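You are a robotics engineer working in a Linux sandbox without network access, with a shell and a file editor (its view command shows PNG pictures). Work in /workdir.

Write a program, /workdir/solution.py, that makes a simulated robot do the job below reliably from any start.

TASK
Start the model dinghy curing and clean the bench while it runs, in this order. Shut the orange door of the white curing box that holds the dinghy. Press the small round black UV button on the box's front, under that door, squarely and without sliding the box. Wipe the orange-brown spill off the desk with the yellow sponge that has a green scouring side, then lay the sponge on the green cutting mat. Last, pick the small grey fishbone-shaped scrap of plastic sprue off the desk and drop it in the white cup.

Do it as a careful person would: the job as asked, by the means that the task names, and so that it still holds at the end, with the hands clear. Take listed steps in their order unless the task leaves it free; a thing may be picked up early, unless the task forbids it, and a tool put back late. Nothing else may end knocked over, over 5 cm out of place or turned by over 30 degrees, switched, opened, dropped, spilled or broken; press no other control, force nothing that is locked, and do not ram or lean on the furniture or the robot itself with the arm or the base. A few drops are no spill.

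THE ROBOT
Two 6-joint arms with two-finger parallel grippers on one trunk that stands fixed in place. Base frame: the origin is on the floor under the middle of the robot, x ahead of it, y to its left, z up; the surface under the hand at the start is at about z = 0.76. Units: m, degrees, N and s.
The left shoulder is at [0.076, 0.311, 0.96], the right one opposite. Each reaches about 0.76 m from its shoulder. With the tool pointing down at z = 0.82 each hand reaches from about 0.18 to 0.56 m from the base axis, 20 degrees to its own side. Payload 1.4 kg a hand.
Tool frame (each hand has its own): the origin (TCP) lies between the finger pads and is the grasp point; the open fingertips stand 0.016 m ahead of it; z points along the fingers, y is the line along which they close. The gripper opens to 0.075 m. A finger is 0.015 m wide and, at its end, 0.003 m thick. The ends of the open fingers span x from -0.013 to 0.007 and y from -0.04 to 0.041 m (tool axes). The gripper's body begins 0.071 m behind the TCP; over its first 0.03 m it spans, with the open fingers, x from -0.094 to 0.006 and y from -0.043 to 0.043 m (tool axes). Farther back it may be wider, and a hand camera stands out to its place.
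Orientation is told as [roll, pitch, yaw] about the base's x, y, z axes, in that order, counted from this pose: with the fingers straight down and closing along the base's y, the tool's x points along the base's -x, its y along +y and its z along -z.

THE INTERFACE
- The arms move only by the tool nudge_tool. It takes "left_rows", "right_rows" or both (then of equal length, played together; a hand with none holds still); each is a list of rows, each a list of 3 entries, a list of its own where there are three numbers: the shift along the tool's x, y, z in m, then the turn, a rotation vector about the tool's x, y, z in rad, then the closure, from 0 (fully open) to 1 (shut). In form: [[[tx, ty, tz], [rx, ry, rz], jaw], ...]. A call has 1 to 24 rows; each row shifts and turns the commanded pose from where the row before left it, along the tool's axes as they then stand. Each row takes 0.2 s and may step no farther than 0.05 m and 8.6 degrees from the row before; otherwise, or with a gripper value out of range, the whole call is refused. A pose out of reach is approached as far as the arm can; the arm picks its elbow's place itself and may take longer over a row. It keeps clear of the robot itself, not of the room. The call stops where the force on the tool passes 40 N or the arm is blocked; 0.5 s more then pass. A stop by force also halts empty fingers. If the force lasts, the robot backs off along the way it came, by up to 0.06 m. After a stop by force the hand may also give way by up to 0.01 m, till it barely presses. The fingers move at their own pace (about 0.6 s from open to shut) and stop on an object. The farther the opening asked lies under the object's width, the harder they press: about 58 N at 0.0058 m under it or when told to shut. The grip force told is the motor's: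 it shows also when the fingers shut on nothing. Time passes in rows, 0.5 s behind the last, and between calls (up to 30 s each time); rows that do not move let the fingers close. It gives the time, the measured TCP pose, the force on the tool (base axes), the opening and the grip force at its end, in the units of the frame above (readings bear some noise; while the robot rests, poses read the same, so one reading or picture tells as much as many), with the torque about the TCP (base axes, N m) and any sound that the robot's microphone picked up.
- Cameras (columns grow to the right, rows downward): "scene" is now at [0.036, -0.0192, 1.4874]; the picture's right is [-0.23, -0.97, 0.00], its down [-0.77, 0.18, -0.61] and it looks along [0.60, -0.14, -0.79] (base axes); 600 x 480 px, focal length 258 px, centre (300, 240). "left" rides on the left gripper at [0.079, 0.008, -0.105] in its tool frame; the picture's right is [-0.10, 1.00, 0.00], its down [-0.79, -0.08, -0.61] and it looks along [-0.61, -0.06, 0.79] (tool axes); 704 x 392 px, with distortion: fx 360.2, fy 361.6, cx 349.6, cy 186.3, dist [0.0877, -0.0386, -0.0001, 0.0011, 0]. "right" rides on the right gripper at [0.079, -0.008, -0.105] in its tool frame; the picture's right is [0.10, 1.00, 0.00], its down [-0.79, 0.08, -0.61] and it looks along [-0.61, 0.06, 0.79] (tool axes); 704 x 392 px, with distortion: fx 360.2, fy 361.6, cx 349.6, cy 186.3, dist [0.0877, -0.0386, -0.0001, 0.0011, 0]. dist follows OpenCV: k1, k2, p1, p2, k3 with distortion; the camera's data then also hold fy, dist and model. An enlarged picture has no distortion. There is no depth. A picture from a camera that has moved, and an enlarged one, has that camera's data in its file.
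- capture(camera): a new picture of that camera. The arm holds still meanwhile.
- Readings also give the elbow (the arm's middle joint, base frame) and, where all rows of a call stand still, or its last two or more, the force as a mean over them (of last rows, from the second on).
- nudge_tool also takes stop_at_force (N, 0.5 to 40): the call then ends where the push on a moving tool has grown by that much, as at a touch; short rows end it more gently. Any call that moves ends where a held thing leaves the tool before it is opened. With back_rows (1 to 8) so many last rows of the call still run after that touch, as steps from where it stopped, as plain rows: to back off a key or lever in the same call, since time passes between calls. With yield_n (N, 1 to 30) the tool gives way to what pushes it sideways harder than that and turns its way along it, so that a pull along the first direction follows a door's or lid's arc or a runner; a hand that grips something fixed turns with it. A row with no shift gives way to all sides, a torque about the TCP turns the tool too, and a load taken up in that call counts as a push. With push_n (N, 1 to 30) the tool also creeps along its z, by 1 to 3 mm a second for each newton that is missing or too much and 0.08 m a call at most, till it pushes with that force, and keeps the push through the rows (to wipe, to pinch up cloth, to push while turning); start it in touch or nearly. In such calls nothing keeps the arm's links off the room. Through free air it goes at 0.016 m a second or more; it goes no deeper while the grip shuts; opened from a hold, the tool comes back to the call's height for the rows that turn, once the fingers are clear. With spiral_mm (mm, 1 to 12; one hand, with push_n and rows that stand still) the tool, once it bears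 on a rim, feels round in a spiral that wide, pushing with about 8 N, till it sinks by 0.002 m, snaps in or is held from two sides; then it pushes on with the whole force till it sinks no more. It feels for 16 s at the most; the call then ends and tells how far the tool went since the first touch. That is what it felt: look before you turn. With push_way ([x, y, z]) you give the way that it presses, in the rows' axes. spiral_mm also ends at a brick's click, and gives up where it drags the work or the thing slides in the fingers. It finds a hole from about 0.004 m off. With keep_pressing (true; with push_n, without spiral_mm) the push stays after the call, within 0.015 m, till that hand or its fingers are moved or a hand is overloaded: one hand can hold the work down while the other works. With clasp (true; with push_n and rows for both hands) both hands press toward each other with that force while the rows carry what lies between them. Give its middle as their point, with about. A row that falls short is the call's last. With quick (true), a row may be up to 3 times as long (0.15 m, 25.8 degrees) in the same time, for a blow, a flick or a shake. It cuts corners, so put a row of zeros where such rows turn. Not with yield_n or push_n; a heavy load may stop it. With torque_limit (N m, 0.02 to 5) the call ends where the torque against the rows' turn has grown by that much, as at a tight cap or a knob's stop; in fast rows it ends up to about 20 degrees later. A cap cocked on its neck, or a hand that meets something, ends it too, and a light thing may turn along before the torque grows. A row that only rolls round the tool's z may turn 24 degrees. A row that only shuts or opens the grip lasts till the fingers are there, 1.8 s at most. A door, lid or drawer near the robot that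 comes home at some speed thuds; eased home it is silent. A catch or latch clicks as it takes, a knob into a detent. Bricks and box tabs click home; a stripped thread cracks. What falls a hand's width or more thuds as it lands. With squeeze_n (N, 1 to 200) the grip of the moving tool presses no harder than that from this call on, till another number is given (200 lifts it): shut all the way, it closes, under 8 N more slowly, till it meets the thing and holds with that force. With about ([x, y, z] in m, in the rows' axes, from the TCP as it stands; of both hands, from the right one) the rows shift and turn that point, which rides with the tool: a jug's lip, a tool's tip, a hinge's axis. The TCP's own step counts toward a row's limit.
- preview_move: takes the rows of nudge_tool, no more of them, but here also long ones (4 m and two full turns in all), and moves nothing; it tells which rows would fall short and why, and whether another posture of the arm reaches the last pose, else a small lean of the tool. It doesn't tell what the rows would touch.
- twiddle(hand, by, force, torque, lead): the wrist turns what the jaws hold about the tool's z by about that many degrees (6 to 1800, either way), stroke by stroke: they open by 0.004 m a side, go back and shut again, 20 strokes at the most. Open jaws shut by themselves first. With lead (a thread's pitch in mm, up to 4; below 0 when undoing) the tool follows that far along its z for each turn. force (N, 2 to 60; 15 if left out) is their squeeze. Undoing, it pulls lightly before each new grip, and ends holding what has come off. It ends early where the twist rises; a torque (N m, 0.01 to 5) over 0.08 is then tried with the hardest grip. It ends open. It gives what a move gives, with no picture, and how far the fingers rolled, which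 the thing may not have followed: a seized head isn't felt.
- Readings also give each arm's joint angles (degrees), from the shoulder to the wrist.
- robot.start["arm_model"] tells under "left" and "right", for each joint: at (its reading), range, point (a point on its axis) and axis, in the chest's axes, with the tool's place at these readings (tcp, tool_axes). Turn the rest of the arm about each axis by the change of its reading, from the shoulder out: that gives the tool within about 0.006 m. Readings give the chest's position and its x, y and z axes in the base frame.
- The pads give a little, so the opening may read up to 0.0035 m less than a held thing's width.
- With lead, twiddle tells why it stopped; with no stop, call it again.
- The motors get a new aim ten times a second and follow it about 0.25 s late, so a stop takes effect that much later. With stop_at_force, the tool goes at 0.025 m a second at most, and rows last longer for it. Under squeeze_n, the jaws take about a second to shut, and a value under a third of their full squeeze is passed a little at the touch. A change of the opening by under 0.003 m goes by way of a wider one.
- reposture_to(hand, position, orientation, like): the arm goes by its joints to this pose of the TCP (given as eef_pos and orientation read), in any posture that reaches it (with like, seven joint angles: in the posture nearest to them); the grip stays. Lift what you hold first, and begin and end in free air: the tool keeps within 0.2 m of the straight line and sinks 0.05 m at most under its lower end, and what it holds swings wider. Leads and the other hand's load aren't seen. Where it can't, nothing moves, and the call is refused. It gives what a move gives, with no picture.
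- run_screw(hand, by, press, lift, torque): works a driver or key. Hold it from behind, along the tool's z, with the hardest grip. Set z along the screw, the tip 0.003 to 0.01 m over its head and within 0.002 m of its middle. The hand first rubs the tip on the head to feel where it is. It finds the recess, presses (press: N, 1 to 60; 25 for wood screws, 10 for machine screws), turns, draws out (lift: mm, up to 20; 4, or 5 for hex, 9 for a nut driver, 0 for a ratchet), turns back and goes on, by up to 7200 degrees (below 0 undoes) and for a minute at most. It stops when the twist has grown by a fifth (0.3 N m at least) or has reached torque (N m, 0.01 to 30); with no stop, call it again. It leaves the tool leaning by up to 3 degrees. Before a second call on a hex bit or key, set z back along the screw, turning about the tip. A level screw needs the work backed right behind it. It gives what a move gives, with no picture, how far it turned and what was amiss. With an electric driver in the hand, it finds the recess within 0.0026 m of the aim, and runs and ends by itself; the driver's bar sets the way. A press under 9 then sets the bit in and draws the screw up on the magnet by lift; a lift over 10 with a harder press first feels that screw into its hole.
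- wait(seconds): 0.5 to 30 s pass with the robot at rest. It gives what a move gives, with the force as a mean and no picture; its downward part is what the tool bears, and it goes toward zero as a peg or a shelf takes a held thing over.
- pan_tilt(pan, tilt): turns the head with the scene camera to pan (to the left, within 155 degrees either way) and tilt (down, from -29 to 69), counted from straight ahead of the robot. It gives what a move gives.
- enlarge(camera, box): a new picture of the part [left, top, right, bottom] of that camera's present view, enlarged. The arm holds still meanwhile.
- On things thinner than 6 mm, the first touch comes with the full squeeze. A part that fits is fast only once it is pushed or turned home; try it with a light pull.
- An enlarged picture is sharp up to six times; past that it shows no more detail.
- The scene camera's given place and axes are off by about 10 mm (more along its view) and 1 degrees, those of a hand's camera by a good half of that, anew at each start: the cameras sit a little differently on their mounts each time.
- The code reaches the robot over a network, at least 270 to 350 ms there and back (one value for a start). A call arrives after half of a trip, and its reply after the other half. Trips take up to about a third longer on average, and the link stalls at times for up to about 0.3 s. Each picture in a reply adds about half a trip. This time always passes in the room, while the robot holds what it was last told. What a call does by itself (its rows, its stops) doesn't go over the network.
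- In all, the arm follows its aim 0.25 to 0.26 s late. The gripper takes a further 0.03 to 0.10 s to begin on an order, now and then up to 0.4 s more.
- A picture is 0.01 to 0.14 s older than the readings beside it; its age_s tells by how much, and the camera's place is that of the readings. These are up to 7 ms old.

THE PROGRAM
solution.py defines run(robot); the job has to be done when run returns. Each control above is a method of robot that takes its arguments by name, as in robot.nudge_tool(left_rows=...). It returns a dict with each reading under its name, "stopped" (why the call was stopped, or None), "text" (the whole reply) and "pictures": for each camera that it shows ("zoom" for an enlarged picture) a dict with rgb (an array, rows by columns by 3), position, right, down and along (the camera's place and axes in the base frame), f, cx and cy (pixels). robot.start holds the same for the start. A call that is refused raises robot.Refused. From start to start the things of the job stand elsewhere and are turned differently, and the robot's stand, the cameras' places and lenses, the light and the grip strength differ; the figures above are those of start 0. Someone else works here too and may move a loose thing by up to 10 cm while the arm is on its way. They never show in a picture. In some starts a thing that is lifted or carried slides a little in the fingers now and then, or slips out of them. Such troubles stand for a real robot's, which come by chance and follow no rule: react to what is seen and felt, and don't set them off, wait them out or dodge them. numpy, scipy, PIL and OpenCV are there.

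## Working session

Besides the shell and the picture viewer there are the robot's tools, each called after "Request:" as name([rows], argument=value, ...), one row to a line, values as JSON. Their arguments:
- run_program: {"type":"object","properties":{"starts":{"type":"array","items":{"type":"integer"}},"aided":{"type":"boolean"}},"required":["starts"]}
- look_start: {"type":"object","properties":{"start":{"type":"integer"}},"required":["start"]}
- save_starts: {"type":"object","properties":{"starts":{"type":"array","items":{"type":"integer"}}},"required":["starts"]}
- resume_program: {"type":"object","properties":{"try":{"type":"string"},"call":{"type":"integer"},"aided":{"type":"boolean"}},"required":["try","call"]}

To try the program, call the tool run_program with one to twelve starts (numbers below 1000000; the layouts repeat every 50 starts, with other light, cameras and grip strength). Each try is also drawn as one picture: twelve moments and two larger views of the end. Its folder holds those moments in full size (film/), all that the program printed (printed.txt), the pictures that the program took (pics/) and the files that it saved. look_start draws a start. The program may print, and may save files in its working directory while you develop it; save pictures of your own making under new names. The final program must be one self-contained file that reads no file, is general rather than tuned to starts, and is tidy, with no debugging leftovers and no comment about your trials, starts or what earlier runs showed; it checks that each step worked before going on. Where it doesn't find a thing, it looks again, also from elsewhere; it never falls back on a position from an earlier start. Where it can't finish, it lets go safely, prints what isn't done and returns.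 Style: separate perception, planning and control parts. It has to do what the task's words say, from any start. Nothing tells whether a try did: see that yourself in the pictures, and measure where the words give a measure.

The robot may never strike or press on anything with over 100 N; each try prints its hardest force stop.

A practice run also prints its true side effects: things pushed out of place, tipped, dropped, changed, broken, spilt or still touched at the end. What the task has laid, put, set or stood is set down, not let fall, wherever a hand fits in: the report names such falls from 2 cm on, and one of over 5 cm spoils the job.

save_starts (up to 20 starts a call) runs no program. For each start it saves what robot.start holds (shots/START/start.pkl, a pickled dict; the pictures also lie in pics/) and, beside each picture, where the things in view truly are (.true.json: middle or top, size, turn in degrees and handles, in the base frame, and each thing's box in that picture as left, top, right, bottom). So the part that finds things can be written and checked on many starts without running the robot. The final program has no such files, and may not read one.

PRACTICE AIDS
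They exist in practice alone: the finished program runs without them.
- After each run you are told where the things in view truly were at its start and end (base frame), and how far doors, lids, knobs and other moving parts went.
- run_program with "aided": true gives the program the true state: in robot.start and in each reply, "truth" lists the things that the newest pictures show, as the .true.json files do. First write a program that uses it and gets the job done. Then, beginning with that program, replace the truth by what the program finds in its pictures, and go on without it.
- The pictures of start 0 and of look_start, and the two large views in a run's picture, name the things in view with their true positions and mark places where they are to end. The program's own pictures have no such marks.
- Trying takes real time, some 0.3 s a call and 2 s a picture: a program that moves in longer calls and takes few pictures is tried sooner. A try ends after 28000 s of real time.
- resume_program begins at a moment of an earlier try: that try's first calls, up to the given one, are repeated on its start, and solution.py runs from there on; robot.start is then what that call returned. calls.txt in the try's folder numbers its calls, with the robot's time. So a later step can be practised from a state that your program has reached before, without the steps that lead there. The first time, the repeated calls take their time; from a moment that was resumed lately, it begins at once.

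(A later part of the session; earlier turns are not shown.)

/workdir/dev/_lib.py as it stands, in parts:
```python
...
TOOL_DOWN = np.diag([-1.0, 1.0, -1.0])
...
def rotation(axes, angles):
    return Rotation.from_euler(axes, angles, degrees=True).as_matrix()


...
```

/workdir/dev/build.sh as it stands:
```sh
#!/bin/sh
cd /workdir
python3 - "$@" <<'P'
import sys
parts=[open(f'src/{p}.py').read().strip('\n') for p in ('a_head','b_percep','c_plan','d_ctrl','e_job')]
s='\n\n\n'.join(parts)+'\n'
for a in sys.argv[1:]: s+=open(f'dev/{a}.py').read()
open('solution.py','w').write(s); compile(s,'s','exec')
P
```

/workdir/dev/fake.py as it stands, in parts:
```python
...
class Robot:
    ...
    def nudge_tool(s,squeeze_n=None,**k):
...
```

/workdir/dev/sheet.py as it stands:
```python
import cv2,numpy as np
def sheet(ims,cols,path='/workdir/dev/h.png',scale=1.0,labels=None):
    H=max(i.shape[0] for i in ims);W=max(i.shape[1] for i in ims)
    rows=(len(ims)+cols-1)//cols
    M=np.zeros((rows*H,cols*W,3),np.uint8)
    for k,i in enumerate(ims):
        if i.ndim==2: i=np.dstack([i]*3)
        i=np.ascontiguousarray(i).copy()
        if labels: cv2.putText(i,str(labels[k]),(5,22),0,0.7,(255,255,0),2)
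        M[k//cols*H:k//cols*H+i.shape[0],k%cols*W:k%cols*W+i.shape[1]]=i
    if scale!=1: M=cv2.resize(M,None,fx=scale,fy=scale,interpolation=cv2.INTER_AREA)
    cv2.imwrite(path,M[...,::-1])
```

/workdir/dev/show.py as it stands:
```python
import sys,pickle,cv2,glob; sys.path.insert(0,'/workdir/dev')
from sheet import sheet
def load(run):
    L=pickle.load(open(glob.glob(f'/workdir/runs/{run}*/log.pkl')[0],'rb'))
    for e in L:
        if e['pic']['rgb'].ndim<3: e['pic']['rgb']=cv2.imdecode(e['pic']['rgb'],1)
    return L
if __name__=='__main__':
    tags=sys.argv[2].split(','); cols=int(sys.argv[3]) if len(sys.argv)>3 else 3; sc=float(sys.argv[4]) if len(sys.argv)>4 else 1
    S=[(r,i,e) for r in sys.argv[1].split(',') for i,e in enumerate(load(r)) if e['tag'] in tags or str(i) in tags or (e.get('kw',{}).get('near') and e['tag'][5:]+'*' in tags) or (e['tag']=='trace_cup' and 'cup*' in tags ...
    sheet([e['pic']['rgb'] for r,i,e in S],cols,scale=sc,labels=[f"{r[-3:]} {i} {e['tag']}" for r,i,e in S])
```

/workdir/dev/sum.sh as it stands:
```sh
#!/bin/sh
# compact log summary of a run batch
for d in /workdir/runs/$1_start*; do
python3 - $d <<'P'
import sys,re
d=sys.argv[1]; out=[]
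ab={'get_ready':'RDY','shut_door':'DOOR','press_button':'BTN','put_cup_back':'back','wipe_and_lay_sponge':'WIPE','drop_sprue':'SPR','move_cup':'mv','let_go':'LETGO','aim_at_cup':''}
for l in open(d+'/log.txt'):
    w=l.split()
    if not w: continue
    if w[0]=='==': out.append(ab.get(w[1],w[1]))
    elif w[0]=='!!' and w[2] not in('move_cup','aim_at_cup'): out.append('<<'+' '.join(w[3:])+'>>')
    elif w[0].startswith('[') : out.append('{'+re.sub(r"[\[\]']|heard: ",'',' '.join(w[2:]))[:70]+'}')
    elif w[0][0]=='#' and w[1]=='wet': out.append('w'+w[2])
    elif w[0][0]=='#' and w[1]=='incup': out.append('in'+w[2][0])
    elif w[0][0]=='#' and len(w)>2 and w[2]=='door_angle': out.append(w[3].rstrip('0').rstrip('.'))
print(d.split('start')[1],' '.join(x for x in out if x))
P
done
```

Request:
run_program(starts=[71,75,76,77,78,79,80,81,82,83,84,85])

```text
start 71: the program ran to its end; ended at 277 s after 152 calls; force stops 0; side effects: none; picture: runs/020_start71/film.png
truly, at the start (base frame, m): curing box door middle [0.616, 0.204, 0.881], turned to 50.0 degrees (shut 0.0, open 110.0); sponge middle [0.426, -0.007, 0.776]; scrap sprue middle [0.564, 0.21, 0.762], turned -25.0 degrees; mixing cup middle [0.614, 0.048, 0.79], turned 117.0 degrees; work mat middle [0.5, -0.23, 0.761], turned -90.0 degrees
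truly, at the end (base frame, m): curing box door middle [0.696, 0.166, 0.881], turned to 0.0 degrees (shut 0.0, open 110.0); curing box start button middle [0.698, 0.105, 0.787], slid to -0.0 (shut 0.0, open 0.002); sponge middle [0.464, -0.153, 0.779]; work mat top [0.5, -0.23, 0.763], turned -90.0 degrees; scrap sprue middle [0.62, 0.048, 0.788], turned -24.0 degrees; mixing cup middle [0.618, 0.048, 0.79], turned 119.0 degrees
truly, parts that move: curing box door turns from 0 (shut) to 110 (open) degrees: 50 at the start, -0 to 50 on the way, 0 at the end; curing box start button slides from 0 (shut) to 2 (open) mm: -0 at the start, -0 to 1.2 on the way, -0 at the end; parts scale tare button slides from 0 (shut) to 2 (open) mm: -0 at the start, -0 to -0 on the way, -0 at the end; charger start button slides from 0 (shut) to 2 (open) mm: -0 at the start, -0 to -0 on the way, -0 at the end
All done.

start 75: the program ran to its end; ended at 304 s after 155 calls; force stops 0; side effects: none; picture: runs/020_start75/film.png
truly, at the start (base frame, m): curing box door middle [0.616, 0.204, 0.881], turned to 50.0 degrees (shut 0.0, open 110.0); sponge middle [0.365, 0.005, 0.776]; work mat top [0.5, -0.23, 0.763], turned -90.0 degrees; scrap sprue middle [0.526, 0.243, 0.762], turned 82.0 degrees; mixing cup middle [0.642, 0.1, 0.79], turned -75.0 degrees; work mat middle [0.5, -0.23, 0.761], turned -90.0 degrees
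truly, at the end (base frame, m): curing box door middle [0.696, 0.166, 0.881], turned to 0.0 degrees (shut 0.0, open 110.0); curing box start button middle [0.698, 0.105, 0.787], slid to -0.0 (shut 0.0, open 0.002); sponge middle [0.462, -0.153, 0.779]; work mat top [0.5, -0.23, 0.763], turned -90.0 degrees; scrap sprue middle [0.643, 0.096, 0.788], turned 70.0 degrees; mixing cup middle [0.642, 0.094, 0.79], turned -76.0 degrees
truly, parts that move: curing box door turns from 0 (shut) to 110 (open) degrees: 50 at the start, -0 to 50 on the way, 0 at the end; curing box start button slides from 0 (shut) to 2 (open) mm: -0 at the start, -0 to 0.8 on the way, -0 at the end; parts scale tare button slides from 0 (shut) to 2 (open) mm: -0 at the start, -0 to -0 on the way, -0 at the end; charger start button slides from 0 (shut) to 2 (open) mm: -0 at the start, -0 to -0 on the way, -0 at the end
Trouble: the cup is not where it was
All done.

start 76: the program ran to its end; ended at 296 s after 155 calls; force stops 0; side effects: none; picture: runs/020_start76/film.png
truly, at the start (base frame, m): curing box door middle [0.516, 0.154, 0.881], turned to 50.0 degrees (shut 0.0, open 110.0); sponge middle [0.255, -0.05, 0.776]; work mat top [0.4, -0.28, 0.763], turned -90.0 degrees; scrap sprue middle [0.384, 0.167, 0.762], turned 81.0 degrees; mixing cup middle [0.489, 0.042, 0.79], turned 118.0 degrees; work mat middle [0.4, -0.28, 0.761], turned -90.0 degrees
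truly, at the end (base frame, m): curing box door middle [0.596, 0.116, 0.881], turned to 0.0 degrees (shut 0.0, open 110.0); curing box start button middle [0.598, 0.055, 0.787], slid to -0.0 (shut 0.0, open 0.002); sponge middle [0.399, -0.276, 0.779]; work mat top [0.4, -0.28, 0.763], turned -90.0 degrees; scrap sprue middle [0.491, 0.041, 0.788], turned 105.0 degrees; mixing cup middle [0.492, 0.04, 0.79], turned 117.0 degrees; work mat middle [0.4, -0.28, 0.761], turned -90.0 degrees
truly, parts that move: curing box door turns from 0 (shut) to 110 (open) degrees: 50 at the start, -0 to 50 on the way, 0 at the end; curing box start button slides from 0 (shut) to 2 (open) mm: -0 at the start, -0 to 1.5 on the way, -0 at the end; parts scale tare button slides from 0 (shut) to 2 (open) mm: -0 at the start, -0 to -0 on the way, -0 at the end; charger start button slides from 0 (shut) to 2 (open) mm: -0 at the start, -0 to -0 on the way, -0 at the end
All done.

start 77: the program ran to its end; ended at 332 s after 168 calls; force stops 0; side effects: none; picture: runs/020_start77/film.png
truly, at the start (base frame, m): curing box door middle [0.566, 0.154, 0.881], turned to 50.0 degrees (shut 0.0, open 110.0); curing box start button middle [0.648, 0.055, 0.787], slid to -0.0 (shut 0.0, open 0.002); sponge middle [0.286, -0.048, 0.776]; work mat top [0.45, -0.28, 0.763], turned -90.0 degrees; scrap sprue middle [0.471, 0.214, 0.762], turned 150.0 degrees; mixing cup middle [0.463, 0.046, 0.79], turned 50.0 degrees; work mat middle [0.45, -0.28, 0.761], turned -90.0 degrees
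truly, at the end (base frame, m): curing box door middle [0.646, 0.116, 0.881], turned to 0.0 degrees (shut 0.0, open 110.0); curing box start button middle [0.648, 0.055, 0.787], slid to -0.0 (shut 0.0, open 0.002); sponge middle [0.448, -0.282, 0.779]; work mat top [0.45, -0.28, 0.763], turned -90.0 degrees; scrap sprue middle [0.464, 0.046, 0.788], turned -171.0 degrees; mixing cup middle [0.462, 0.045, 0.79], turned 49.0 degrees; work mat middle [0.45, -0.28, 0.761], turned -90.0 degrees
truly, parts that move: curing box door turns from 0 (shut) to 110 (open) degrees: 50 at the start, -0 to 50 on the way, 0 at the end; curing box start button slides from 0 (shut) to 2 (open) mm: -0 at the start, -0 to 0.7 on the way, -0 at the end; parts scale tare button slides from 0 (shut) to 2 (open) mm: -0 at the start, -0 to -0 on the way, -0 at the end; charger start button slides from 0 (shut) to 2 (open) mm: -0 at the start, -0 to -0 on the way, -0 at the end
Trouble: the sprue is not where it was
All done.

start 78: the program ran to its end; ended at 296 s after 151 calls; force stops 0; side effects: none; picture: runs/020_start78/film.png
truly, at the start (base frame, m): curing box door middle [0.566, 0.254, 0.881], turned to 50.0 degrees (shut 0.0, open 110.0); sponge middle [0.394, 0.035, 0.776]; scrap sprue middle [0.446, 0.252, 0.762], turned -176.0 degrees; mixing cup middle [0.582, 0.056, 0.79], turned 76.0 degrees; work mat middle [0.45, -0.18, 0.761], turned -90.0 degrees
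truly, at the end (base frame, m): curing box door middle [0.646, 0.216, 0.881], turned to 0.0 degrees (shut 0.0, open 110.0); curing box start button middle [0.648, 0.155, 0.787], slid to -0.0 (shut 0.0, open 0.002); sponge middle [0.425, -0.105, 0.779]; work mat top [0.45, -0.18, 0.763], turned -90.0 degrees; scrap sprue middle [0.589, 0.057, 0.788], turned 128.0 degrees; mixing cup middle [0.587, 0.058, 0.79], turned 76.0 degrees; spare rudder middle [0.4, -0.78, 0.762], turned -90.0 degrees
truly, parts that move: curing box door turns from 0 (shut) to 110 (open) degrees: 50 at the start, -0 to 50 on the way, 0 at the end; curing box start button slides from 0 (shut) to 2 (open) mm: -0 at the start, -0 to 0.6 on the way, -0 at the end; parts scale tare button slides from 0 (shut) to 2 (open) mm: -0 at the start, -0 to -0 on the way, -0 at the end; charger start button slides from 0 (shut) to 2 (open) mm: -0 at the start, -0 to -0 on the way, -0 at the end
Trouble: the cup has been moved
All done.

start 79: the program ran to its end; ended at 300 s after 153 calls; force stops 0; side effects: none; picture: runs/020_start79/film.png
truly, at the start (base frame, m): curing box door middle [0.566, 0.204, 0.881], turned to 50.0 degrees (shut 0.0, open 110.0); sponge middle [0.407, -0.009, 0.776]; scrap sprue middle [0.46, 0.168, 0.762], turned 178.0 degrees; mixing cup middle [0.545, -0.008, 0.79], turned -94.0 degrees; work mat middle [0.45, -0.23, 0.761], turned -90.0 degrees
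truly, at the end (base frame, m): curing box door middle [0.646, 0.166, 0.881], turned to 0.0 degrees (shut 0.0, open 110.0); curing box start button middle [0.648, 0.105, 0.787], slid to -0.0 (shut 0.0, open 0.002); sponge middle [0.41, -0.149, 0.779]; work mat top [0.45, -0.23, 0.763], turned -90.0 degrees; scrap sprue middle [0.538, -0.001, 0.794], turned -70.0 degrees; mixing cup middle [0.547, -0.011, 0.79], turned -93.0 degrees; work mat middle [0.45, -0.23, 0.761], turned -90.0 degrees
truly, parts that move: curing box door turns from 0 (shut) to 110 (open) degrees: 50 at the start, -0 to 50 on the way, 0 at the end; curing box start button slides from 0 (shut) to 2 (open) mm: -0 at the start, -0 to 0.8 on the way, -0 at the end; parts scale tare button slides from 0 (shut) to 2 (open) mm: -0 at the start, -0 to -0 on the way, -0 at the end; charger start button slides from 0 (shut) to 2 (open) mm: -0 at the start, -0 to -0 on the way, -0 at the end
Trouble: the cup is not where it was
All done.

start 80: the program ran to its end; ended at 234 s after 122 calls; force stops 0; side effects: none; picture: runs/020_start80/film.png
truly, at the start (base frame, m): curing box door middle [0.516, 0.204, 0.881], turned to 50.0 degrees (shut 0.0, open 110.0); curing box start button middle [0.598, 0.105, 0.787], slid to -0.0 (shut 0.0, open 0.002); sponge middle [0.369, -0.005, 0.776]; work mat top [0.4, -0.23, 0.763], turned -90.0 degrees; scrap sprue middle [0.401, 0.201, 0.762], turned -134.0 degrees; mixing cup middle [0.585, -0.098, 0.79], turned -65.0 degrees; work mat middle [0.4, -0.23, 0.761], turned -90.0 degrees
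truly, at the end (base frame, m): curing box door middle [0.596, 0.166, 0.881], turned to 0.0 degrees (shut 0.0, open 110.0); sponge middle [0.387, -0.153, 0.779]; work mat top [0.4, -0.23, 0.763], turned -90.0 degrees; scrap sprue middle [0.587, -0.096, 0.788], turned -116.0 degrees; mixing cup middle [0.586, -0.098, 0.79], turned -65.0 degrees; work mat middle [0.4, -0.23, 0.761], turned -90.0 degrees
truly, parts that move: curing box door turns from 0 (shut) to 110 (open) degrees: 50 at the start, -0 to 50 on the way, 0 at the end; curing box start button slides from 0 (shut) to 2 (open) mm: -0 at the start, -0 to 1.5 on the way, -0 at the end; parts scale tare button slides from 0 (shut) to 2 (open) mm: -0 at the start, -0 to -0 on the way, -0 at the end; charger start button slides from 0 (shut) to 2 (open) mm: -0 at the start, -0 to -0 on the way, -0 at the end
All done.

start 81: the program ran to its end; ended at 263 s after 147 calls; force stops 0; side effects: none; picture: runs/020_start81/film.png
truly, at the start (base frame, m): curing box door middle [0.566, 0.204, 0.881], turned to 50.0 degrees (shut 0.0, open 110.0); curing box start button middle [0.648, 0.105, 0.787], slid to -0.0 (shut 0.0, open 0.002); sponge middle [0.291, -0.018, 0.776]; work mat top [0.45, -0.23, 0.763], turned -90.0 degrees; scrap sprue middle [0.305, 0.241, 0.762], turned 117.0 degrees; mixing cup middle [0.462, 0.075, 0.79], turned -91.0 degrees; work mat middle [0.45, -0.23, 0.761], turned -90.0 degrees
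truly, at the end (base frame, m): curing box door middle [0.646, 0.166, 0.881], turned to 0.0 degrees (shut 0.0, open 110.0); sponge middle [0.419, -0.15, 0.779]; work mat top [0.45, -0.23, 0.763], turned -90.0 degrees; scrap sprue middle [0.396, 0.002, 0.792], turned 110.0 degrees; mixing cup middle [0.401, 0.006, 0.79], turned -88.0 degrees; work mat middle [0.45, -0.23, 0.761], turned -90.0 degrees
truly, parts that move: curing box door turns from 0 (shut) to 110 (open) degrees: 50 at the start, -0 to 50 on the way, 0 at the end; curing box start button slides from 0 (shut) to 2 (open) mm: -0 at the start, -0 to 1.4 on the way, -0 at the end; parts scale tare button slides from 0 (shut) to 2 (open) mm: -0 at the start, -0 to -0 on the way, -0 at the end
Trouble: the cup is not where it was
All done.

start 82: the program crashed; ended at 168 s after 120 calls; force stops 0; side effects: sponge was laid on the spill, not wiped over it; picture: runs/020_start82/film.png
truly, at the start (base frame, m): curing box door middle [0.566, 0.204, 0.881], turned to 50.0 degrees (shut 0.0, open 110.0); curing box start button middle [0.648, 0.105, 0.787], slid to -0.0 (shut 0.0, open 0.002); sponge middle [0.412, 0.02, 0.776]; work mat top [0.45, -0.23, 0.763], turned -90.0 degrees; scrap sprue middle [0.49, 0.231, 0.762], turned 150.0 degrees; mixing cup middle [0.621, -0.072, 0.79], turned 116.0 degrees; work mat middle [0.45, -0.23, 0.761], turned -90.0 degrees
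truly, at the end (base frame, m): curing box door middle [0.566, 0.204, 0.881], turned to 50.0 degrees (shut 0.0, open 110.0); curing box start button middle [0.648, 0.105, 0.787], slid to -0.0 (shut 0.0, open 0.002); sponge middle [0.412, 0.02, 0.776]; work mat top [0.45, -0.23, 0.763], turned -90.0 degrees; scrap sprue middle [0.49, 0.231, 0.762], turned 150.0 degrees; mixing cup middle [0.621, -0.072, 0.79], turned 116.0 degrees; work mat middle [0.45, -0.23, 0.761], turned -90.0 degrees
truly, parts that move: curing box door turns from 0 (shut) to 110 (open) degrees: 50 at the start, 50 to 50 on the way, 50 at the end; curing box start button slides from 0 (shut) to 2 (open) mm: -0 at the start, -0 to -0 on the way, -0 at the end; parts scale tare button slides from 0 (shut) to 2 (open) mm: -0 at the start, -0 to -0 on the way, -0 at the end
ch
Trouble while letting go: a pose is out of reach
Trouble while letting go: a pose is out of reach
Trouble: a pose is out of reach
Trouble while letting go: a pose is out of reach
Trouble while letting go: a pose is out of reach
Trouble while letting go: a pose is out of reach
Trouble: a pose is out of reach
Trouble while letting go: a pose is out of reach
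Trouble while letting go: a pose is out of reach
Trouble while letting go: a pose is out of reach
Trouble: a pose is out of reach
Trouble while letting go: a pose is out of reach
Trouble while letting go: a pose is out of reach
Trouble while letting go: a pose is out of reach
Trouble: a pose is out of reach
Trouble while letting go: a pose is out of reach
Trouble while letting go: a pose is out of reach
Trouble while letting go: a pose is out of reach
Trouble: a pose is out of reach
Trouble while letting go: a pose is out of reach
Trouble while letting go: a pose is out of reach
Trouble while letting go: a pose is out of reach
Trouble: a pose is out of reach
Trouble while letting go: a pose is out of reach
Trouble while letting go: a pose is out of reach
Trouble while letting go: a pose is out of reach
Trouble: a pose is out of reach
Trouble while letting go: a pose is out of reach
Trouble while letting go: a pose is out of reach
Trouble while letting go: a pose is out of reach
Trouble: a pose is out of reach
Trouble while letting go: a pose is out of reach
Trouble while letting go: a pose is out of reach
Trouble while letting go: a pose is out of reach
Trouble: a pose is out of reach
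Trouble while letting go: a pose is out of reach
Trouble while letting go: a pose is out of reach
Trouble while letting go: a pose is out of reach
Trouble while letting go: a pose is out of reach
Trouble while letting go: a pose is out of reach
Trouble while letting go: a pose is out of reach
Not done: shut the door; press the UV button; wipe the spill and lay the sponge on the mat; drop the sprue in the cup
Traceback (most recent call last):
  File "solution.py", line 1835, in run
    _run0(Spy(robot)); j=JOB[0]; keep(j.head.close_up(j.bench.cup[:3,3]+0.04*UP,0.06),'end',cup=j.bench.cup)
                                                      ~~~~~~~~~~~^^^^^^
TypeError: 'NoneType' object is not subscriptable

start 83: the program ran to its end; ended at 291 s after 149 calls; force stops 0; side effects: none; picture: runs/020_start83/film.png
truly, at the start (base frame, m): curing box door middle [0.616, 0.254, 0.881], turned to 50.0 degrees (shut 0.0, open 110.0); curing box start button middle [0.698, 0.155, 0.787], slid to -0.0 (shut 0.0, open 0.002); sponge middle [0.405, 0.079, 0.776]; work mat top [0.5, -0.18, 0.763], turned -90.0 degrees; scrap sprue middle [0.416, 0.287, 0.762], turned -158.0 degrees; mixing cup middle [0.582, 0.087, 0.79], turned 91.0 degrees; work mat middle [0.5, -0.18, 0.761], turned -90.0 degrees
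truly, at the end (base frame, m): curing box door middle [0.696, 0.216, 0.881], turned to 0.0 degrees (shut 0.0, open 110.0); curing box start button middle [0.698, 0.155, 0.787], slid to -0.0 (shut 0.0, open 0.002); sponge middle [0.459, -0.104, 0.779]; work mat top [0.5, -0.18, 0.763], turned -90.0 degrees; scrap sprue middle [0.586, 0.089, 0.788], turned -96.0 degrees; mixing cup middle [0.586, 0.086, 0.79], turned 91.0 degrees; spare rudder middle [0.45, -0.78, 0.762], turned -90.0 degrees
truly, parts that move: curing box door turns from 0 (shut) to 110 (open) degrees: 50 at the start, -0 to 50 on the way, 0 at the end; curing box start button slides from 0 (shut) to 2 (open) mm: -0 at the start, -0 to 1 on the way, -0 at the end; parts scale tare button slides from 0 (shut) to 2 (open) mm: -0 at the start, -0 to -0 on the way, -0 at the end; charger start button slides from 0 (shut) to 2 (open) mm: -0 at the start, -0 to -0 on the way, -0 at the end
All done.

start 84: the program ran to its end; ended at 322 s after 157 calls; force stops 0; side effects: none; picture: runs/020_start84/film.png
truly, at the start (base frame, m): curing box door middle [0.516, 0.204, 0.881], turned to 50.0 degrees (shut 0.0, open 110.0); curing box start button middle [0.598, 0.105, 0.787], slid to -0.0 (shut 0.0, open 0.002); sponge middle [0.261, -0.024, 0.776]; work mat top [0.4, -0.23, 0.763], turned -90.0 degrees; scrap sprue middle [0.439, 0.243, 0.762], turned 140.0 degrees; mixing cup middle [0.463, 0.07, 0.79], turned 41.0 degrees; work mat middle [0.4, -0.23, 0.761], turned -90.0 degrees
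truly, at the end (base frame, m): curing box door middle [0.596, 0.166, 0.881], turned to 0.0 degrees (shut 0.0, open 110.0); curing box start button middle [0.598, 0.105, 0.787], slid to -0.0 (shut 0.0, open 0.002); sponge middle [0.365, -0.156, 0.779]; work mat top [0.4, -0.23, 0.763], turned -90.0 degrees; scrap sprue middle [0.459, 0.076, 0.793], turned -88.0 degrees; mixing cup middle [0.463, 0.064, 0.79], turned 41.0 degrees; work mat middle [0.4, -0.23, 0.761], turned -90.0 degrees; spare rudder middle [0.35, -0.83, 0.762], turned -90.0 degrees
truly, parts that move: curing box door turns from 0 (shut) to 110 (open) degrees: 50 at the start, -0 to 50 on the way, 0 at the end; curing box start button slides from 0 (shut) to 2 (open) mm: -0 at the start, -0 to 1.1 on the way, -0 at the end; parts scale tare button slides from 0 (shut) to 2 (open) mm: -0 at the start, -0 to -0 on the way, -0 at the end; charger start button slides from 0 (shut) to 2 (open) mm: -0 at the start, -0 to -0 on the way, -0 at the end
Trouble: no free way for the arm
All done.

start 85: the program ran to its end; ended at 312 s after 157 calls; force stops 0; side effects: none; picture: runs/020_start85/film.png
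truly, at the start (base frame, m): curing box door middle [0.566, 0.204, 0.881], turned to 50.0 degrees (shut 0.0, open 110.0); curing box start button middle [0.648, 0.105, 0.787], slid to -0.0 (shut 0.0, open 0.002); sponge middle [0.422, -0.01, 0.776]; work mat top [0.45, -0.23, 0.763], turned -90.0 degrees; scrap sprue middle [0.385, 0.218, 0.762], turned 145.0 degrees; mixing cup middle [0.559, 0.048, 0.79], turned 50.0 degrees; work mat middle [0.45, -0.23, 0.761], turned -90.0 degrees
truly, at the end (base frame, m): curing box door middle [0.646, 0.166, 0.881], turned to 0.0 degrees (shut 0.0, open 110.0); curing box start button middle [0.648, 0.105, 0.787], slid to -0.0 (shut 0.0, open 0.002); sponge middle [0.418, -0.15, 0.779]; work mat top [0.45, -0.23, 0.763], turned -90.0 degrees; scrap sprue middle [0.555, 0.055, 0.793], turned -23.0 degrees; mixing cup middle [0.566, 0.05, 0.79], turned 52.0 degrees; spare rudder middle [0.4, -0.83, 0.762], turned -90.0 degrees; work mat middle [0.45, -0.23, 0.761], turned -90.0 degrees
truly, parts that move: curing box door turns from 0 (shut) to 110 (open) degrees: 50 at the start, -0 to 50 on the way, 0 at the end; curing box start button slides from 0 (shut) to 2 (open) mm: -0 at the start, -0 to 1.5 on the way, -0 at the end; parts scale tare button slides from 0 (shut) to 2 (open) mm: -0 at the start, -0 to -0 on the way, -0 at the end; charger start button slides from 0 (shut) to 2 (open) mm: -0 at the start, -0 to -0 on the way, -0 at the end
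Trouble: the cup is not where it was
All done.
```

```bash
cd /workdir; dev/sum.sh 020 | cut -c1-600
```

```text
71 RDY 49.75 w599 DOOR 49.75 mv DOOR 49.75 10.75 2.75 {thud} 0.5 0.5 DOOR 0.5 BTN {click} BTN back mv back WIPE w0 WIPE w0 SPR SPR inT back LETGO
75 RDY 50 w602 DOOR 50 mv DOOR 50 11.5 3.25 0.75 0.75 DOOR 0.75 BTN {click} BTN back mv <<the cup is not where it was>> LETGO back mv back WIPE w0 WIPE w0 SPR SPR inT back LETGO
76 RDY 50.25 w582 DOOR 50.25 mv DOOR 50.25 9.5 3 1.5 0.75 0.5 DOOR 0.75 BTN {click} BTN back mv back WIPE w0 WIPE w0 SPR SPR inT back LETGO
77 RDY 50.5 w584 DOOR 50.25 mv DOOR 50.5 10.5 3.75 0.75 0.75 DOOR 0.25 BTN {click} BTN back mv back WIPE w6 w0 WIPE w0 SPR <<the sprue is not where it was>> LETGO SPR SPR inT back LETGO
78 RDY 50.25 w545 DOOR 50.25 mv DOOR 50.25 11 3.5 0.75 0.75 DOOR 0.75 BTN {click} BTN back mv <<the cup has been moved>> LETGO back mv back WIPE w0 WIPE w0 SPR SPR inT back LETGO
79 RDY 50 w593 DOOR 50 mv DOOR 50 8 3.25 0.5 0.5 DOOR 0.5 BTN {click} BTN back mv <<the cup is not where it was>> LETGO back mv back WIPE w0 WIPE w0 SPR SPR inT back LETGO
80 RDY 49.75 w592 DOOR 49.75 11.25 4 0.75 0.75 DOOR 0.75 BTN {click} BTN back WIPE w0 WIPE w0 SPR SPR inT back LETGO
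81 RDY 50 w582 DOOR 50 mv <<the cup is not where it was>> LETGO DOOR 50 11.5 3.25 0.5 0.5 DOOR 0.5 BTN {click} BTN {click} BTN back WIPE w0 WIPE w0 SPR SPR inT back LETGO
82 RDY 50 w593 DOOR <<a pose is out of reach>> LETGO <<a pose is out of reach>> LETGO <<a pose is out of reach>> LETGO <<a pose is out of reach>> DOOR <<a pose is out of reach>> LETGO <<a pose is out of reach>> LETGO <<a pose is out of reach>> LETGO <<a pose is out of reach>> DOOR <<a pose is out of reach>> LETGO <<a pose is out of reach>> LETGO <<a pose is out of reach>> LETGO <<a pose is out of reach>> DOOR <<a pose is out of reach>> LETGO <<a pose is out of reach>> LETGO <<a pose is out of reach>> LETGO <<a pose is out of reach>> DOOR <<a pose is out of reach>> LETGO <<a pose is out of reac
83 RDY 50 w595 DOOR 50 mv DOOR 50 12.5 2.5 0.5 0.5 DOOR 0.25 BTN {click} BTN back mv back WIPE w0 WIPE w0 SPR SPR inT back LETGO
84 RDY 49.75 w580 DOOR 49.75 mv <<no free way for the arm>> LETGO DOOR 49.75 mv DOOR 49.75 11.75 3.25 0.5 0.5 DOOR 0.25 BTN {click} BTN back mv back WIPE w0 WIPE w0 SPR SPR inT back LETGO
85 RDY 50.25 w583 DOOR 50.25 mv DOOR 50.25 10.25 3.25 0.75 0.75 DOOR 0.75 BTN {click} BTN back mv <<the cup is not where it was>> LETGO back mv back WIPE w0 WIPE w0 SPR SPR inT back LETGO
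```

```bash
cd /workdir; head -32 runs/020_start82/log.txt | cut -c1-170; echo; sed -n '/== press_button/,/== put_cup/p' runs/020_start81/log.txt | grep -v -E "sponge|sprue" | cut -c1-150 | head -70
```

```text
== get_ready t0 call 0
   1 fol l t3.1 pos [200.9 501.4 996.9] err [ 0.9  1.4 -3.1] F [3.4, 1.1, 1.1] gap 0.0749 0.1
   2 fol r t7.4 pos [ 200.8 -499.4 1000.1] err [0.8 0.6 0.1] F [3.4, -2.6, 2.1] gap 0.0751 0.2
 #0 t9 box [660.5 156.8 760. ] -0 0.56
 #1 t9 box [661.  156.5 760. ] -1 0.83
 #2 t9 door_angle 50.0 
   8 ope l t13.3 pos [200.7 501.2 996.9] err [ 0.7  1.2 -3.1] F [1.2, 1.6, 0.3] gap 0.0749 0.0
   9 fol l t17.6 pos [384.7  -7.9 985.4] err [-1.4  1.1  1.7] F [-4.8, 5.0, -2.0] gap 0.0749 0.0
   11 fol l t21.1 pos [ 252.7 -105.9  986.4] err [-0.1 -0.1  2.7] F [-2.9, 6.2, -3.4] gap 0.0749 0.1
   13 fol l t26.7 pos [202.  501.4 997.2] err [ 2.   1.4 -2.8] F [3.8, 3.5, 1.2] gap 0.0749 0.1
 #3 t27 spill 962 
 #4 wet 593
   15 ope r t28.6 pos [ 200.3 -499.2 1000.1] err [0.3 0.8 0.1] F [1.5, -1.2, 0.0] gap 0.0751 0.0
   16 fol r t32.2 pos [ 244.8 -198.6 1011.1] err [ 0.   0.1 -0.3] F [3.9, -0.3, 2.4] gap 0.0751 0.1
   18 fol r t36.3 pos [ 267.1 -341.1 1011.9] err [0.7 1.  0.5] F [0.5, 2.7, -1.3] gap 0.0751 0.0
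== shut_door t36 call 19
!! Trouble shut_door a pose is out of reach
== let_go t36 call 19
   20 ope r t38.2 pos [ 263.3 -355.2 1016.2] err [0.7 1.1 0.6] F [-1.2, 1.4, -0.2] gap 0.0751 0.1
   21 fol r t39.5 pos [ 257.5 -356.6 1032.6] err [ 0.9  0.5 -2.2] F [-2.1, 2.6, -5.2] gap 0.0751 0.0
!! Trouble let_go a pose is out of reach
== let_go t40 call 21
   22 ope r t40.8 pos [ 257.5 -356.8 1032.8] err [ 0.9  0.2 -2. ] F [-1.1, 1.5, -2.4] gap 0.0751 0.0
   23 fol r t42.0 pos [ 251.4 -356.  1053.7] err [ 0.8  1.7 -0.2] F [-2.1, 2.6, -4.0] gap 0.0751 0.1
!! Trouble let_go a pose is out of reach
== let_go t42 call 23
   24 ope r t43.3 pos [ 251.5 -356.2 1053.6] err [ 0.8  1.5 -0.3] F [-1.5, 1.9, -2.6] gap 0.0751 0.1
!! Trouble let_go a pose is out of reach
== shut_door t43 call 24
!! Trouble shut_door a pose is out of reach
== let_go t43 call 24
   25 ope r t44.6 pos [ 251.5 -356.4 1053.6] err [ 0.8  1.4 -0.3] F [-0.9, 1.9, -2.8] gap 0.0751 0.0

== press_button t83 call 45
 #20 display 1.00
 #21 t83 cup [391.   3. 760.] 0 0.74
   48 ope l t86.2 pos [199.6 502.3 996.3] err [-0.4  2.3 -3.7] F [0.9, 2.3, 0.1] gap 0.0 42.7
   49 fol l t91.8 pos [562.8 116.4 817.7] err [1.1 0.6 0.8] F [1.8, 0.0, 2.9] gap 0.0 43.0
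 #24 t92 cup [391.   3. 760.] 0 0.82
   51 fol l t93.8 pos [580.7 116.3 805.7] err [-1.   0.1  5.8] F [-2.5, 0.7, 2.8] gap 0.0 42.6
   52 set l t94.8 pos [581. 116. 801.] err [-0.7 -0.3  1.1] F [-2.5, 1.5, 2.3] gap 0.0 42.3
 #25 t95 button [634.8 173.1 759.7] 1 0.90
   54 fol l t96.7 pos [591.  110.8 793.2] err [ 0.1 -0.3  1.6] F [-3.5, 0.1, 2.5] gap 0.0 42.3
 #26 t97 button [634.5 172.1 760.4] 1 0.93
   56 fol l t98.6 pos [607.6 109.4 793.8] err [-0.1 -1.1  1.4] F [-5.5, 1.8, 4.6] gap 0.0 42.5
   57 fol l t99.6 pos [611.4 108.6 793. ] err [-0.2 -1.9  0.6] F [-4.7, 1.3, 2.8] gap 0.0 42.8
   58 fol l t100.6 pos [613.6 108.4 794. ] err [ 0.7 -2.3  1.6] F [-3.6, 0.5, 2.4] gap 0.0 42.9
   59 fol l t101.6 pos [614.4 109.5 793.1] err [ 0.4 -1.2  0.7] F [-3.0, 0.2, 3.1] gap 0.0 42.4
   60 fol l t102.6 pos [615.1 109.3 792.5] err [-0.1 -1.4  0.1] F [-5.7, 1.9, 4.4] gap 0.0 42.9
   61 fol l t103.7 pos [616.4 109.  793.6] err [ 0.  -1.7  1.3] F [-5.0, 0.2, 2.2] gap 0.0 43.2
   62 fol l t104.7 pos [617.3 108.8 794.3] err [-0.4 -1.9  2. ] F [-3.3, 0.9, 1.9] gap 0.0 42.9
  [63 t105.7]  ['heard: click']
   63 fol l t105.7 pos [619.1 108.6 793.8] err [ 0.2 -2.2  1.4] F [-4.6, 0.6, 3.2] gap 0.0 42.8
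   64 fol l t106.7 pos [619.1 108.6 793.8] err [-0.3 -2.2  1.4] F [-3.6, 0.7, 3.1] gap 0.0 43.0
   65 fol l t109.0 pos [555.7 109.8 819.8] err [-1.   0.4 -7.6] F [3.7, -1.4, -3.9] gap 0.0 43.0
== press_button t109 call 65
   66 fol l t114.7 pos [199.  500.8 993.9] err [-1.   0.8 -6.1] F [-2.8, -3.8, -3.3] gap 0.0 41.9
 #27 display 1.00
 #28 t115 cup [391.   3. 760.] 0 0.74
   69 ope l t117.5 pos [199.  501.5 994.8] err [-1.   1.5 -5.2] F [0.6, -0.4, -1.8] gap 0.0 42.7
   70 fol l t123.3 pos [564.1 115.4 819.9] err [ 2.5 -0.4  3. ] F [1.2, -0.5, 0.6] gap 0.0 42.2
 #31 t123 cup [391.2   3.  760. ] 0 0.80
   72 fol l t125.2 pos [581.2 116.1 805.1] err [-0.5 -0.1  5.2] F [-3.5, 1.0, 3.8] gap 0.0 42.4
   73 set l t126.2 pos [582.6 115.6 801. ] err [ 0.9 -0.6  1.1] F [-1.8, 0.3, 5.0] gap 0.0 42.5
 #32 t126 button [634.8 173.6 759.2] 1 0.87
   75 fol l t128.1 pos [592.  112.8 792.9] err [1.1 1.1 1.8] F [-0.9, -0.6, 2.3] gap 0.0 42.5
   76 set l t129.1 pos [590.5 110.9 789.5] err [-0.4 -0.8 -1.7] F [0.1, 0.2, -0.6] gap 0.0 43.1
 #33 t129 button [635.8 171.9 761.1] 1 0.93
   78 fol l t131.3 pos [609.  107.6 793.5] err [ 0.1 -2.7  0.5] F [-4.7, 0.6, 4.0] gap 0.0 42.6
   79 set l t132.3 pos [610.1 110.5 793.7] err [1.2 0.2 0.7] F [-1.4, 0.0, 2.3] gap 0.0 42.7
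   80 fol l t133.3 pos [613.1 110.6 792. ] err [ 0.2  0.2 -1. ] F [-3.6, 0.3, 3.3] gap 0.0 42.2
   81 fol l t134.3 pos [614.3 110.6 793. ] err [ 0.2  0.1 -0. ] F [-4.0, 0.0, 2.7] gap 0.0 42.9
   82 fol l t135.3 pos [614.6 110.5 793.2] err [-0.7 -0.   0.2] F [-4.0, 0.6, 2.9] gap 0.0 42.8
   83 fol l t136.4 pos [616.3 110.2 793.1] err [-0.2 -0.3  0.1] F [-4.0, 0.4, 2.9] gap 0.0 43.1
   84 fol l t137.5 pos [617.9 111.2 793.4] err [0.2 0.6 0.4] F [-4.8, 1.5, 2.7] gap 0.0 42.4
   85 fol l t138.5 pos [617.9 111.2 793.5] err [-1.   0.6  0.5] F [-3.5, 0.4, 2.3] gap 0.0 43.1
   86 fol l t139.6 pos [618.9 110.9 793.4] err [-1.2  0.3  0.4] F [-4.9, 1.6, 2.8] gap 0.0 42.5
  [87 t140.6]  ['heard: click']
   87 fol l t140.6 pos [619.4 111.2 793.5] err [-1.9  0.6  0.5] F [-5.0, 1.0, 3.8] gap 0.0 42.6
   88 fol l t141.7 pos [619.9 111.1 793.5] err [-1.9  0.5  0.5] F [-5.7, 0.5, 3.8] gap 0.0 42.8
   89 fol l t143.9 pos [557.2 109.4 818.3] err [-0.7  0.2 -9.7] F [4.9, -0.4, -4.9] gap 0.0 42.7
== press_button t144 call 89
   90 fol l t149.7 pos [199.4 501.2 992.6] err [-0.6  1.2 -7.4] F [-0.8, -1.1, -2.0] gap 0.0 43.0
 #34 display -0.09
== put_cup_back t150 call 91
```

```bash
cd /workdir; sed -n 58,68p runs/020_start81/calls.txt | cut -c1-120; cat > dev/e10.py <<'P'

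def run(robot):
    r=robot.start; ims=[]
    R=rotation("xyz", r["left_orientation"]) @ TOOL_DOWN
    for k in range(16):
        r=robot.nudge_tool(left_rows=[[(R.T@[0.0003,0,0]).tolist(),[0,0,0],1.0]])
        c=robot.capture(camera='left'); T={t['name']:t for t in c['truth']}
        b=T.get('curing box start button',{})
        print(k,r['left_eef_pos'],r['left_force'],[l for l in r['text'].split('\n') if l.startswith('heard')],{a:b[a] for a in b if a in('centre','slid','value','state','position')} if k else b)
        ims.append(cv2.resize(c['pictures']['left']['rgb'],None,fx=.5,fy=.5))
    cv2.imwrite('press.png',np.vstack([np.hstack(ims[i:i+4]) for i in range(0,16,4)])[...,::-1])
P
dev/build.sh e10
```

```text
58 100.6 s nudge_tool
59 101.6 s nudge_tool
60 102.6 s nudge_tool
61 103.7 s nudge_tool
62 104.7 s nudge_tool
63 105.7 s nudge_tool
64 106.7 s nudge_tool
65 109.0 s nudge_tool
66 114.7 s nudge_tool
67 115.1 s enlarge
68 115.5 s enlarge
```

Request:
resume_program(try="020_start81", call=62, aided=true)

```text
start 81: the program ran to its end; ended at 129 s after 32 calls; force stops 0; side effects: curer key is still touched; sponge was laid on the spill, not wiped over it; picture: runs/021_start81/film.png
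truly, at the start (base frame, m): curing box door middle [0.566, 0.204, 0.881], turned to 50.0 degrees (shut 0.0, open 110.0); curing box start button middle [0.648, 0.105, 0.787], slid to -0.0 (shut 0.0, open 0.002); sponge middle [0.291, -0.018, 0.776]; work mat top [0.45, -0.23, 0.763], turned -90.0 degrees; scrap sprue middle [0.305, 0.241, 0.762], turned 117.0 degrees; mixing cup middle [0.462, 0.075, 0.79], turned -91.0 degrees; work mat middle [0.45, -0.23, 0.761], turned -90.0 degrees
truly, at the end (base frame, m): curing box door middle [0.646, 0.166, 0.881], turned to 0.0 degrees (shut 0.0, open 110.0); curing box start button middle [0.65, 0.105, 0.787], slid to 0.0015 (shut 0.0, open 0.002); sponge middle [0.291, -0.018, 0.776]; work mat top [0.45, -0.23, 0.763], turned -90.0 degrees; scrap sprue middle [0.305, 0.241, 0.762], turned 117.0 degrees; mixing cup middle [0.4, 0.007, 0.79], turned -88.0 degrees; curing box middle [0.74, 0.17, 0.855], turned -90.0 degrees; parts scale middle [0.83, -0.04, 0.769], turned -90.0 degrees; resin crane middle [0.848, -0.049, 0.813], turned -90.0 degrees; curing box cord middle [0.907, 0.108, 0.768]; battery charger middle [0.77, -0.19, 0.783], turned -90.0 degrees; curing box plug middle [0.973, 0.09, 0.822], turned -90.0 degrees; work mat middle [0.45, -0.23, 0.761], turned -90.0 degrees; battery charger cord middle [0.904, -0.197, 0.767]; battery charger plug middle [0.973, -0.19, 0.822], turned -90.0 degrees
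truly, parts that move: curing box door turns from 0 (shut) to 110 (open) degrees: 50 at the start, -0 to 50 on the way, 0 at the end; curing box start button slides from 0 (shut) to 2 (open) mm: -0 at the start, -0 to 1.5 on the way, 1.5 at the end
0 [0.6333, 0.1064, 0.7907] [-2.4, -0.2, 0.3] [] {'name': 'curing box start button', 'centre': [0.648, 0.105, 0.787], 'handles': [[0.646, 0.105, 0.787]], 'moves': 'slides', 'axis': [1.0, 0.0, 0.0], 'now': -0.0, 'shut_open': [0.0, 0.002]}
1 [0.6333, 0.1065, 0.7905] [-4.1, 0.9, 2.1] [] {'centre': [0.648, 0.105, 0.787]}
2 [0.6334, 0.1065, 0.7907] [-2.9, 0.6, 1.2] [] {'centre': [0.648, 0.105, 0.787]}
3 [0.6334, 0.1065, 0.7905] [-4.1, 1.8, 2.7] [] {'centre': [0.648, 0.105, 0.787]}
4 [0.6337, 0.1067, 0.7905] [-4.9, 0.9, 2.6] [] {'centre': [0.648, 0.105, 0.787]}
5 [0.6337, 0.1067, 0.7905] [-3.8, 0.5, 2.7] [] {'centre': [0.648, 0.105, 0.787]}
6 [0.6339, 0.1064, 0.7901] [-4.8, 1.1, 3.5] ['heard: click'] {'centre': [0.649, 0.105, 0.787]}
7 [0.635, 0.1063, 0.79] [-5.5, 1.4, 3.2] [] {'centre': [0.649, 0.105, 0.787]}
8 [0.6351, 0.1062, 0.7902] [-4.3, 1.5, 3.1] [] {'centre': [0.65, 0.105, 0.787]}
9 [0.6352, 0.1062, 0.79] [-7.5, 0.4, 3.4] [] {'centre': [0.65, 0.105, 0.787]}
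10 [0.6353, 0.1062, 0.79] [-7.0, 1.0, 2.9] [] {'centre': [0.65, 0.105, 0.787]}
11 [0.6353, 0.1063, 0.79] [-6.1, 0.6, 3.0] [] {'centre': [0.65, 0.105, 0.787]}
12 [0.6354, 0.1063, 0.79] [-8.1, 2.4, 4.5] [] {'centre': [0.65, 0.105, 0.787]}
13 [0.6354, 0.1062, 0.79] [-7.3, 0.6, 3.4] [] {'centre': [0.65, 0.105, 0.787]}
14 [0.6355, 0.1062, 0.79] [-7.7, 2.2, 3.9] [] {'centre': [0.65, 0.105, 0.787]}
15 [0.6356, 0.1062, 0.7899] [-9.2, 2.9, 4.5] [] {'centre': [0.65, 0.105, 0.787]}
```

View /workdir/runs/021_start81/press.png

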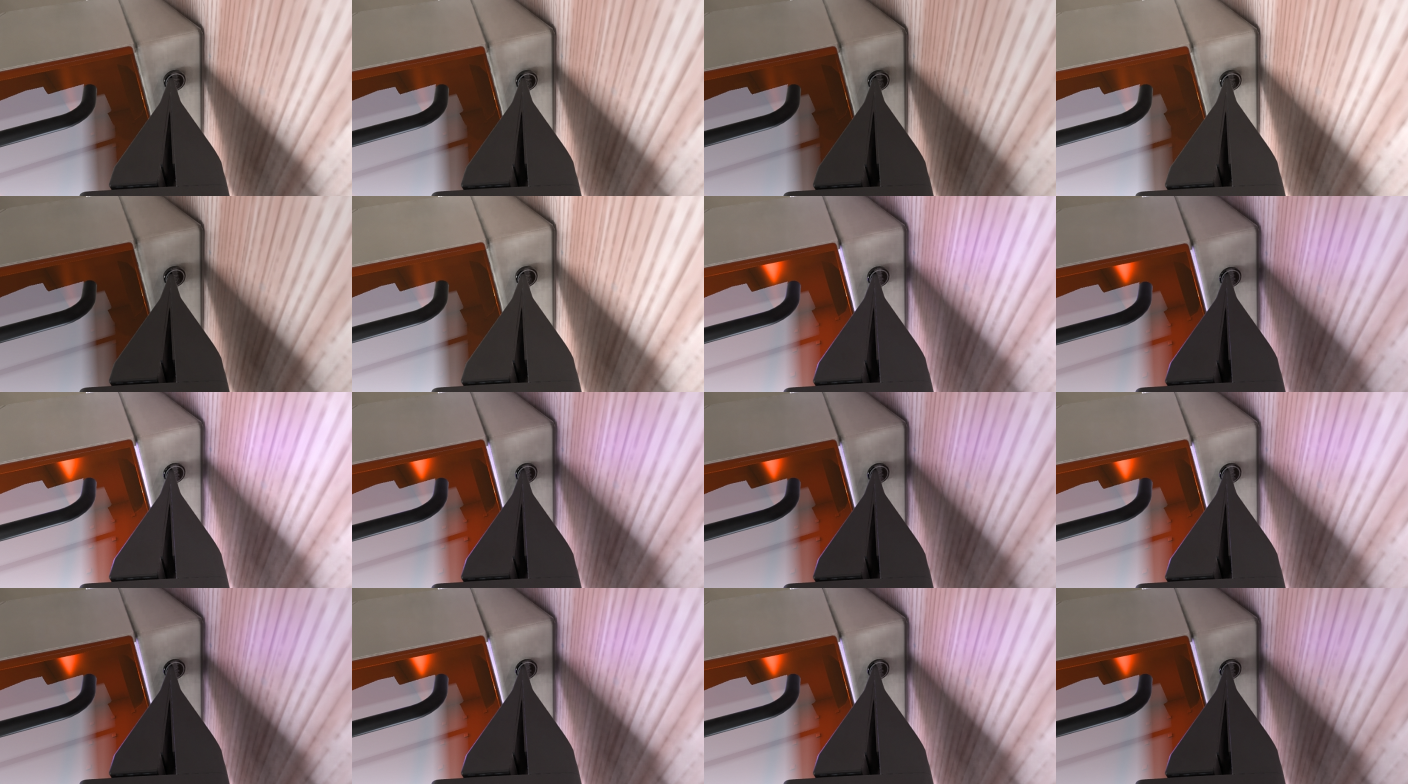

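```bash
cd /workdir; python3 - <<'P'
import sys; sys.path.insert(0,'dev')
from show import *
L=load('020_start81'); S=[(i,e) for i,e in enumerate(L) if 19<=i<=35 and e['tag'] in('display','find_cup','find_button')]
sheet([cv2.resize(e['pic']['rgb'],(420,300)) for i,e in S],4,labels=['%d %s t%.0f'%(i,e['tag'],e['t']) for i,e in S])
P
ls runs/020_start81/film
```

```text
00_0s.png
01_17s.png
02_39s.png
03_61s.png
04_83s.png
05_103s.png
06_115s.png
07_139s.png
08_168s.png
09_198s.png
10_235s.png
11_263s.png
```

View /workdir/dev/h.png

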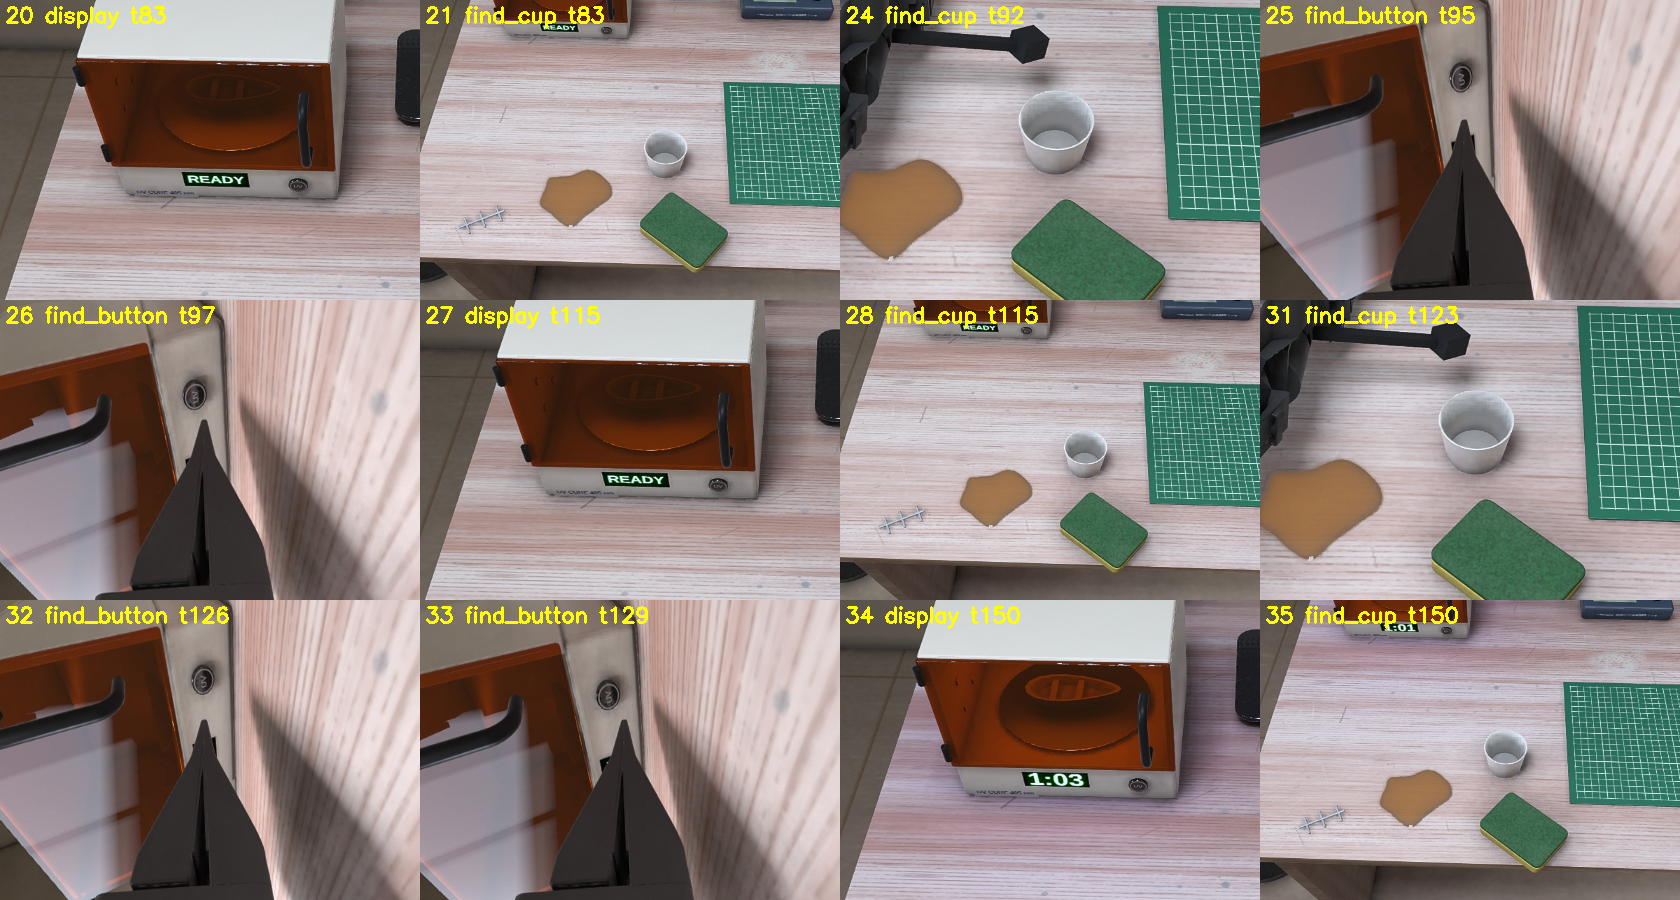

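```bash
cd /workdir; cat > dev/e10.py <<'P'

def run(robot):
    r=robot.start; ims=[]
    R=rotation("xyz", r["left_orientation"]) @ TOOL_DOWN
    print(r['left_eef_pos'],[l for l in r['text'].split('\n') if l.startswith('heard')])
    for k,d in enumerate([0,0,0.0005,0.0005,0.0005,0.0005,-0.003,-0.003]):
        if d: r=robot.nudge_tool(left_rows=[[(R.T@[d,0,0]).tolist(),[0,0,0],1.0]])
        c=robot.capture(camera='left'); T={t['name']:t for t in c['truth']}
        b=T.get('curing box start button',{}); im=c['pictures']['left']['rgb'][30:130,500:600].mean((0,1))
        print(k,r['left_eef_pos'],r['left_force'],[l for l in r['text'].split('\n') if l.startswith('heard')],b.get('now'),'uv %.2f'%(im[2]/im[1]))
P
dev/build.sh e10
```

```text
(no output)
```

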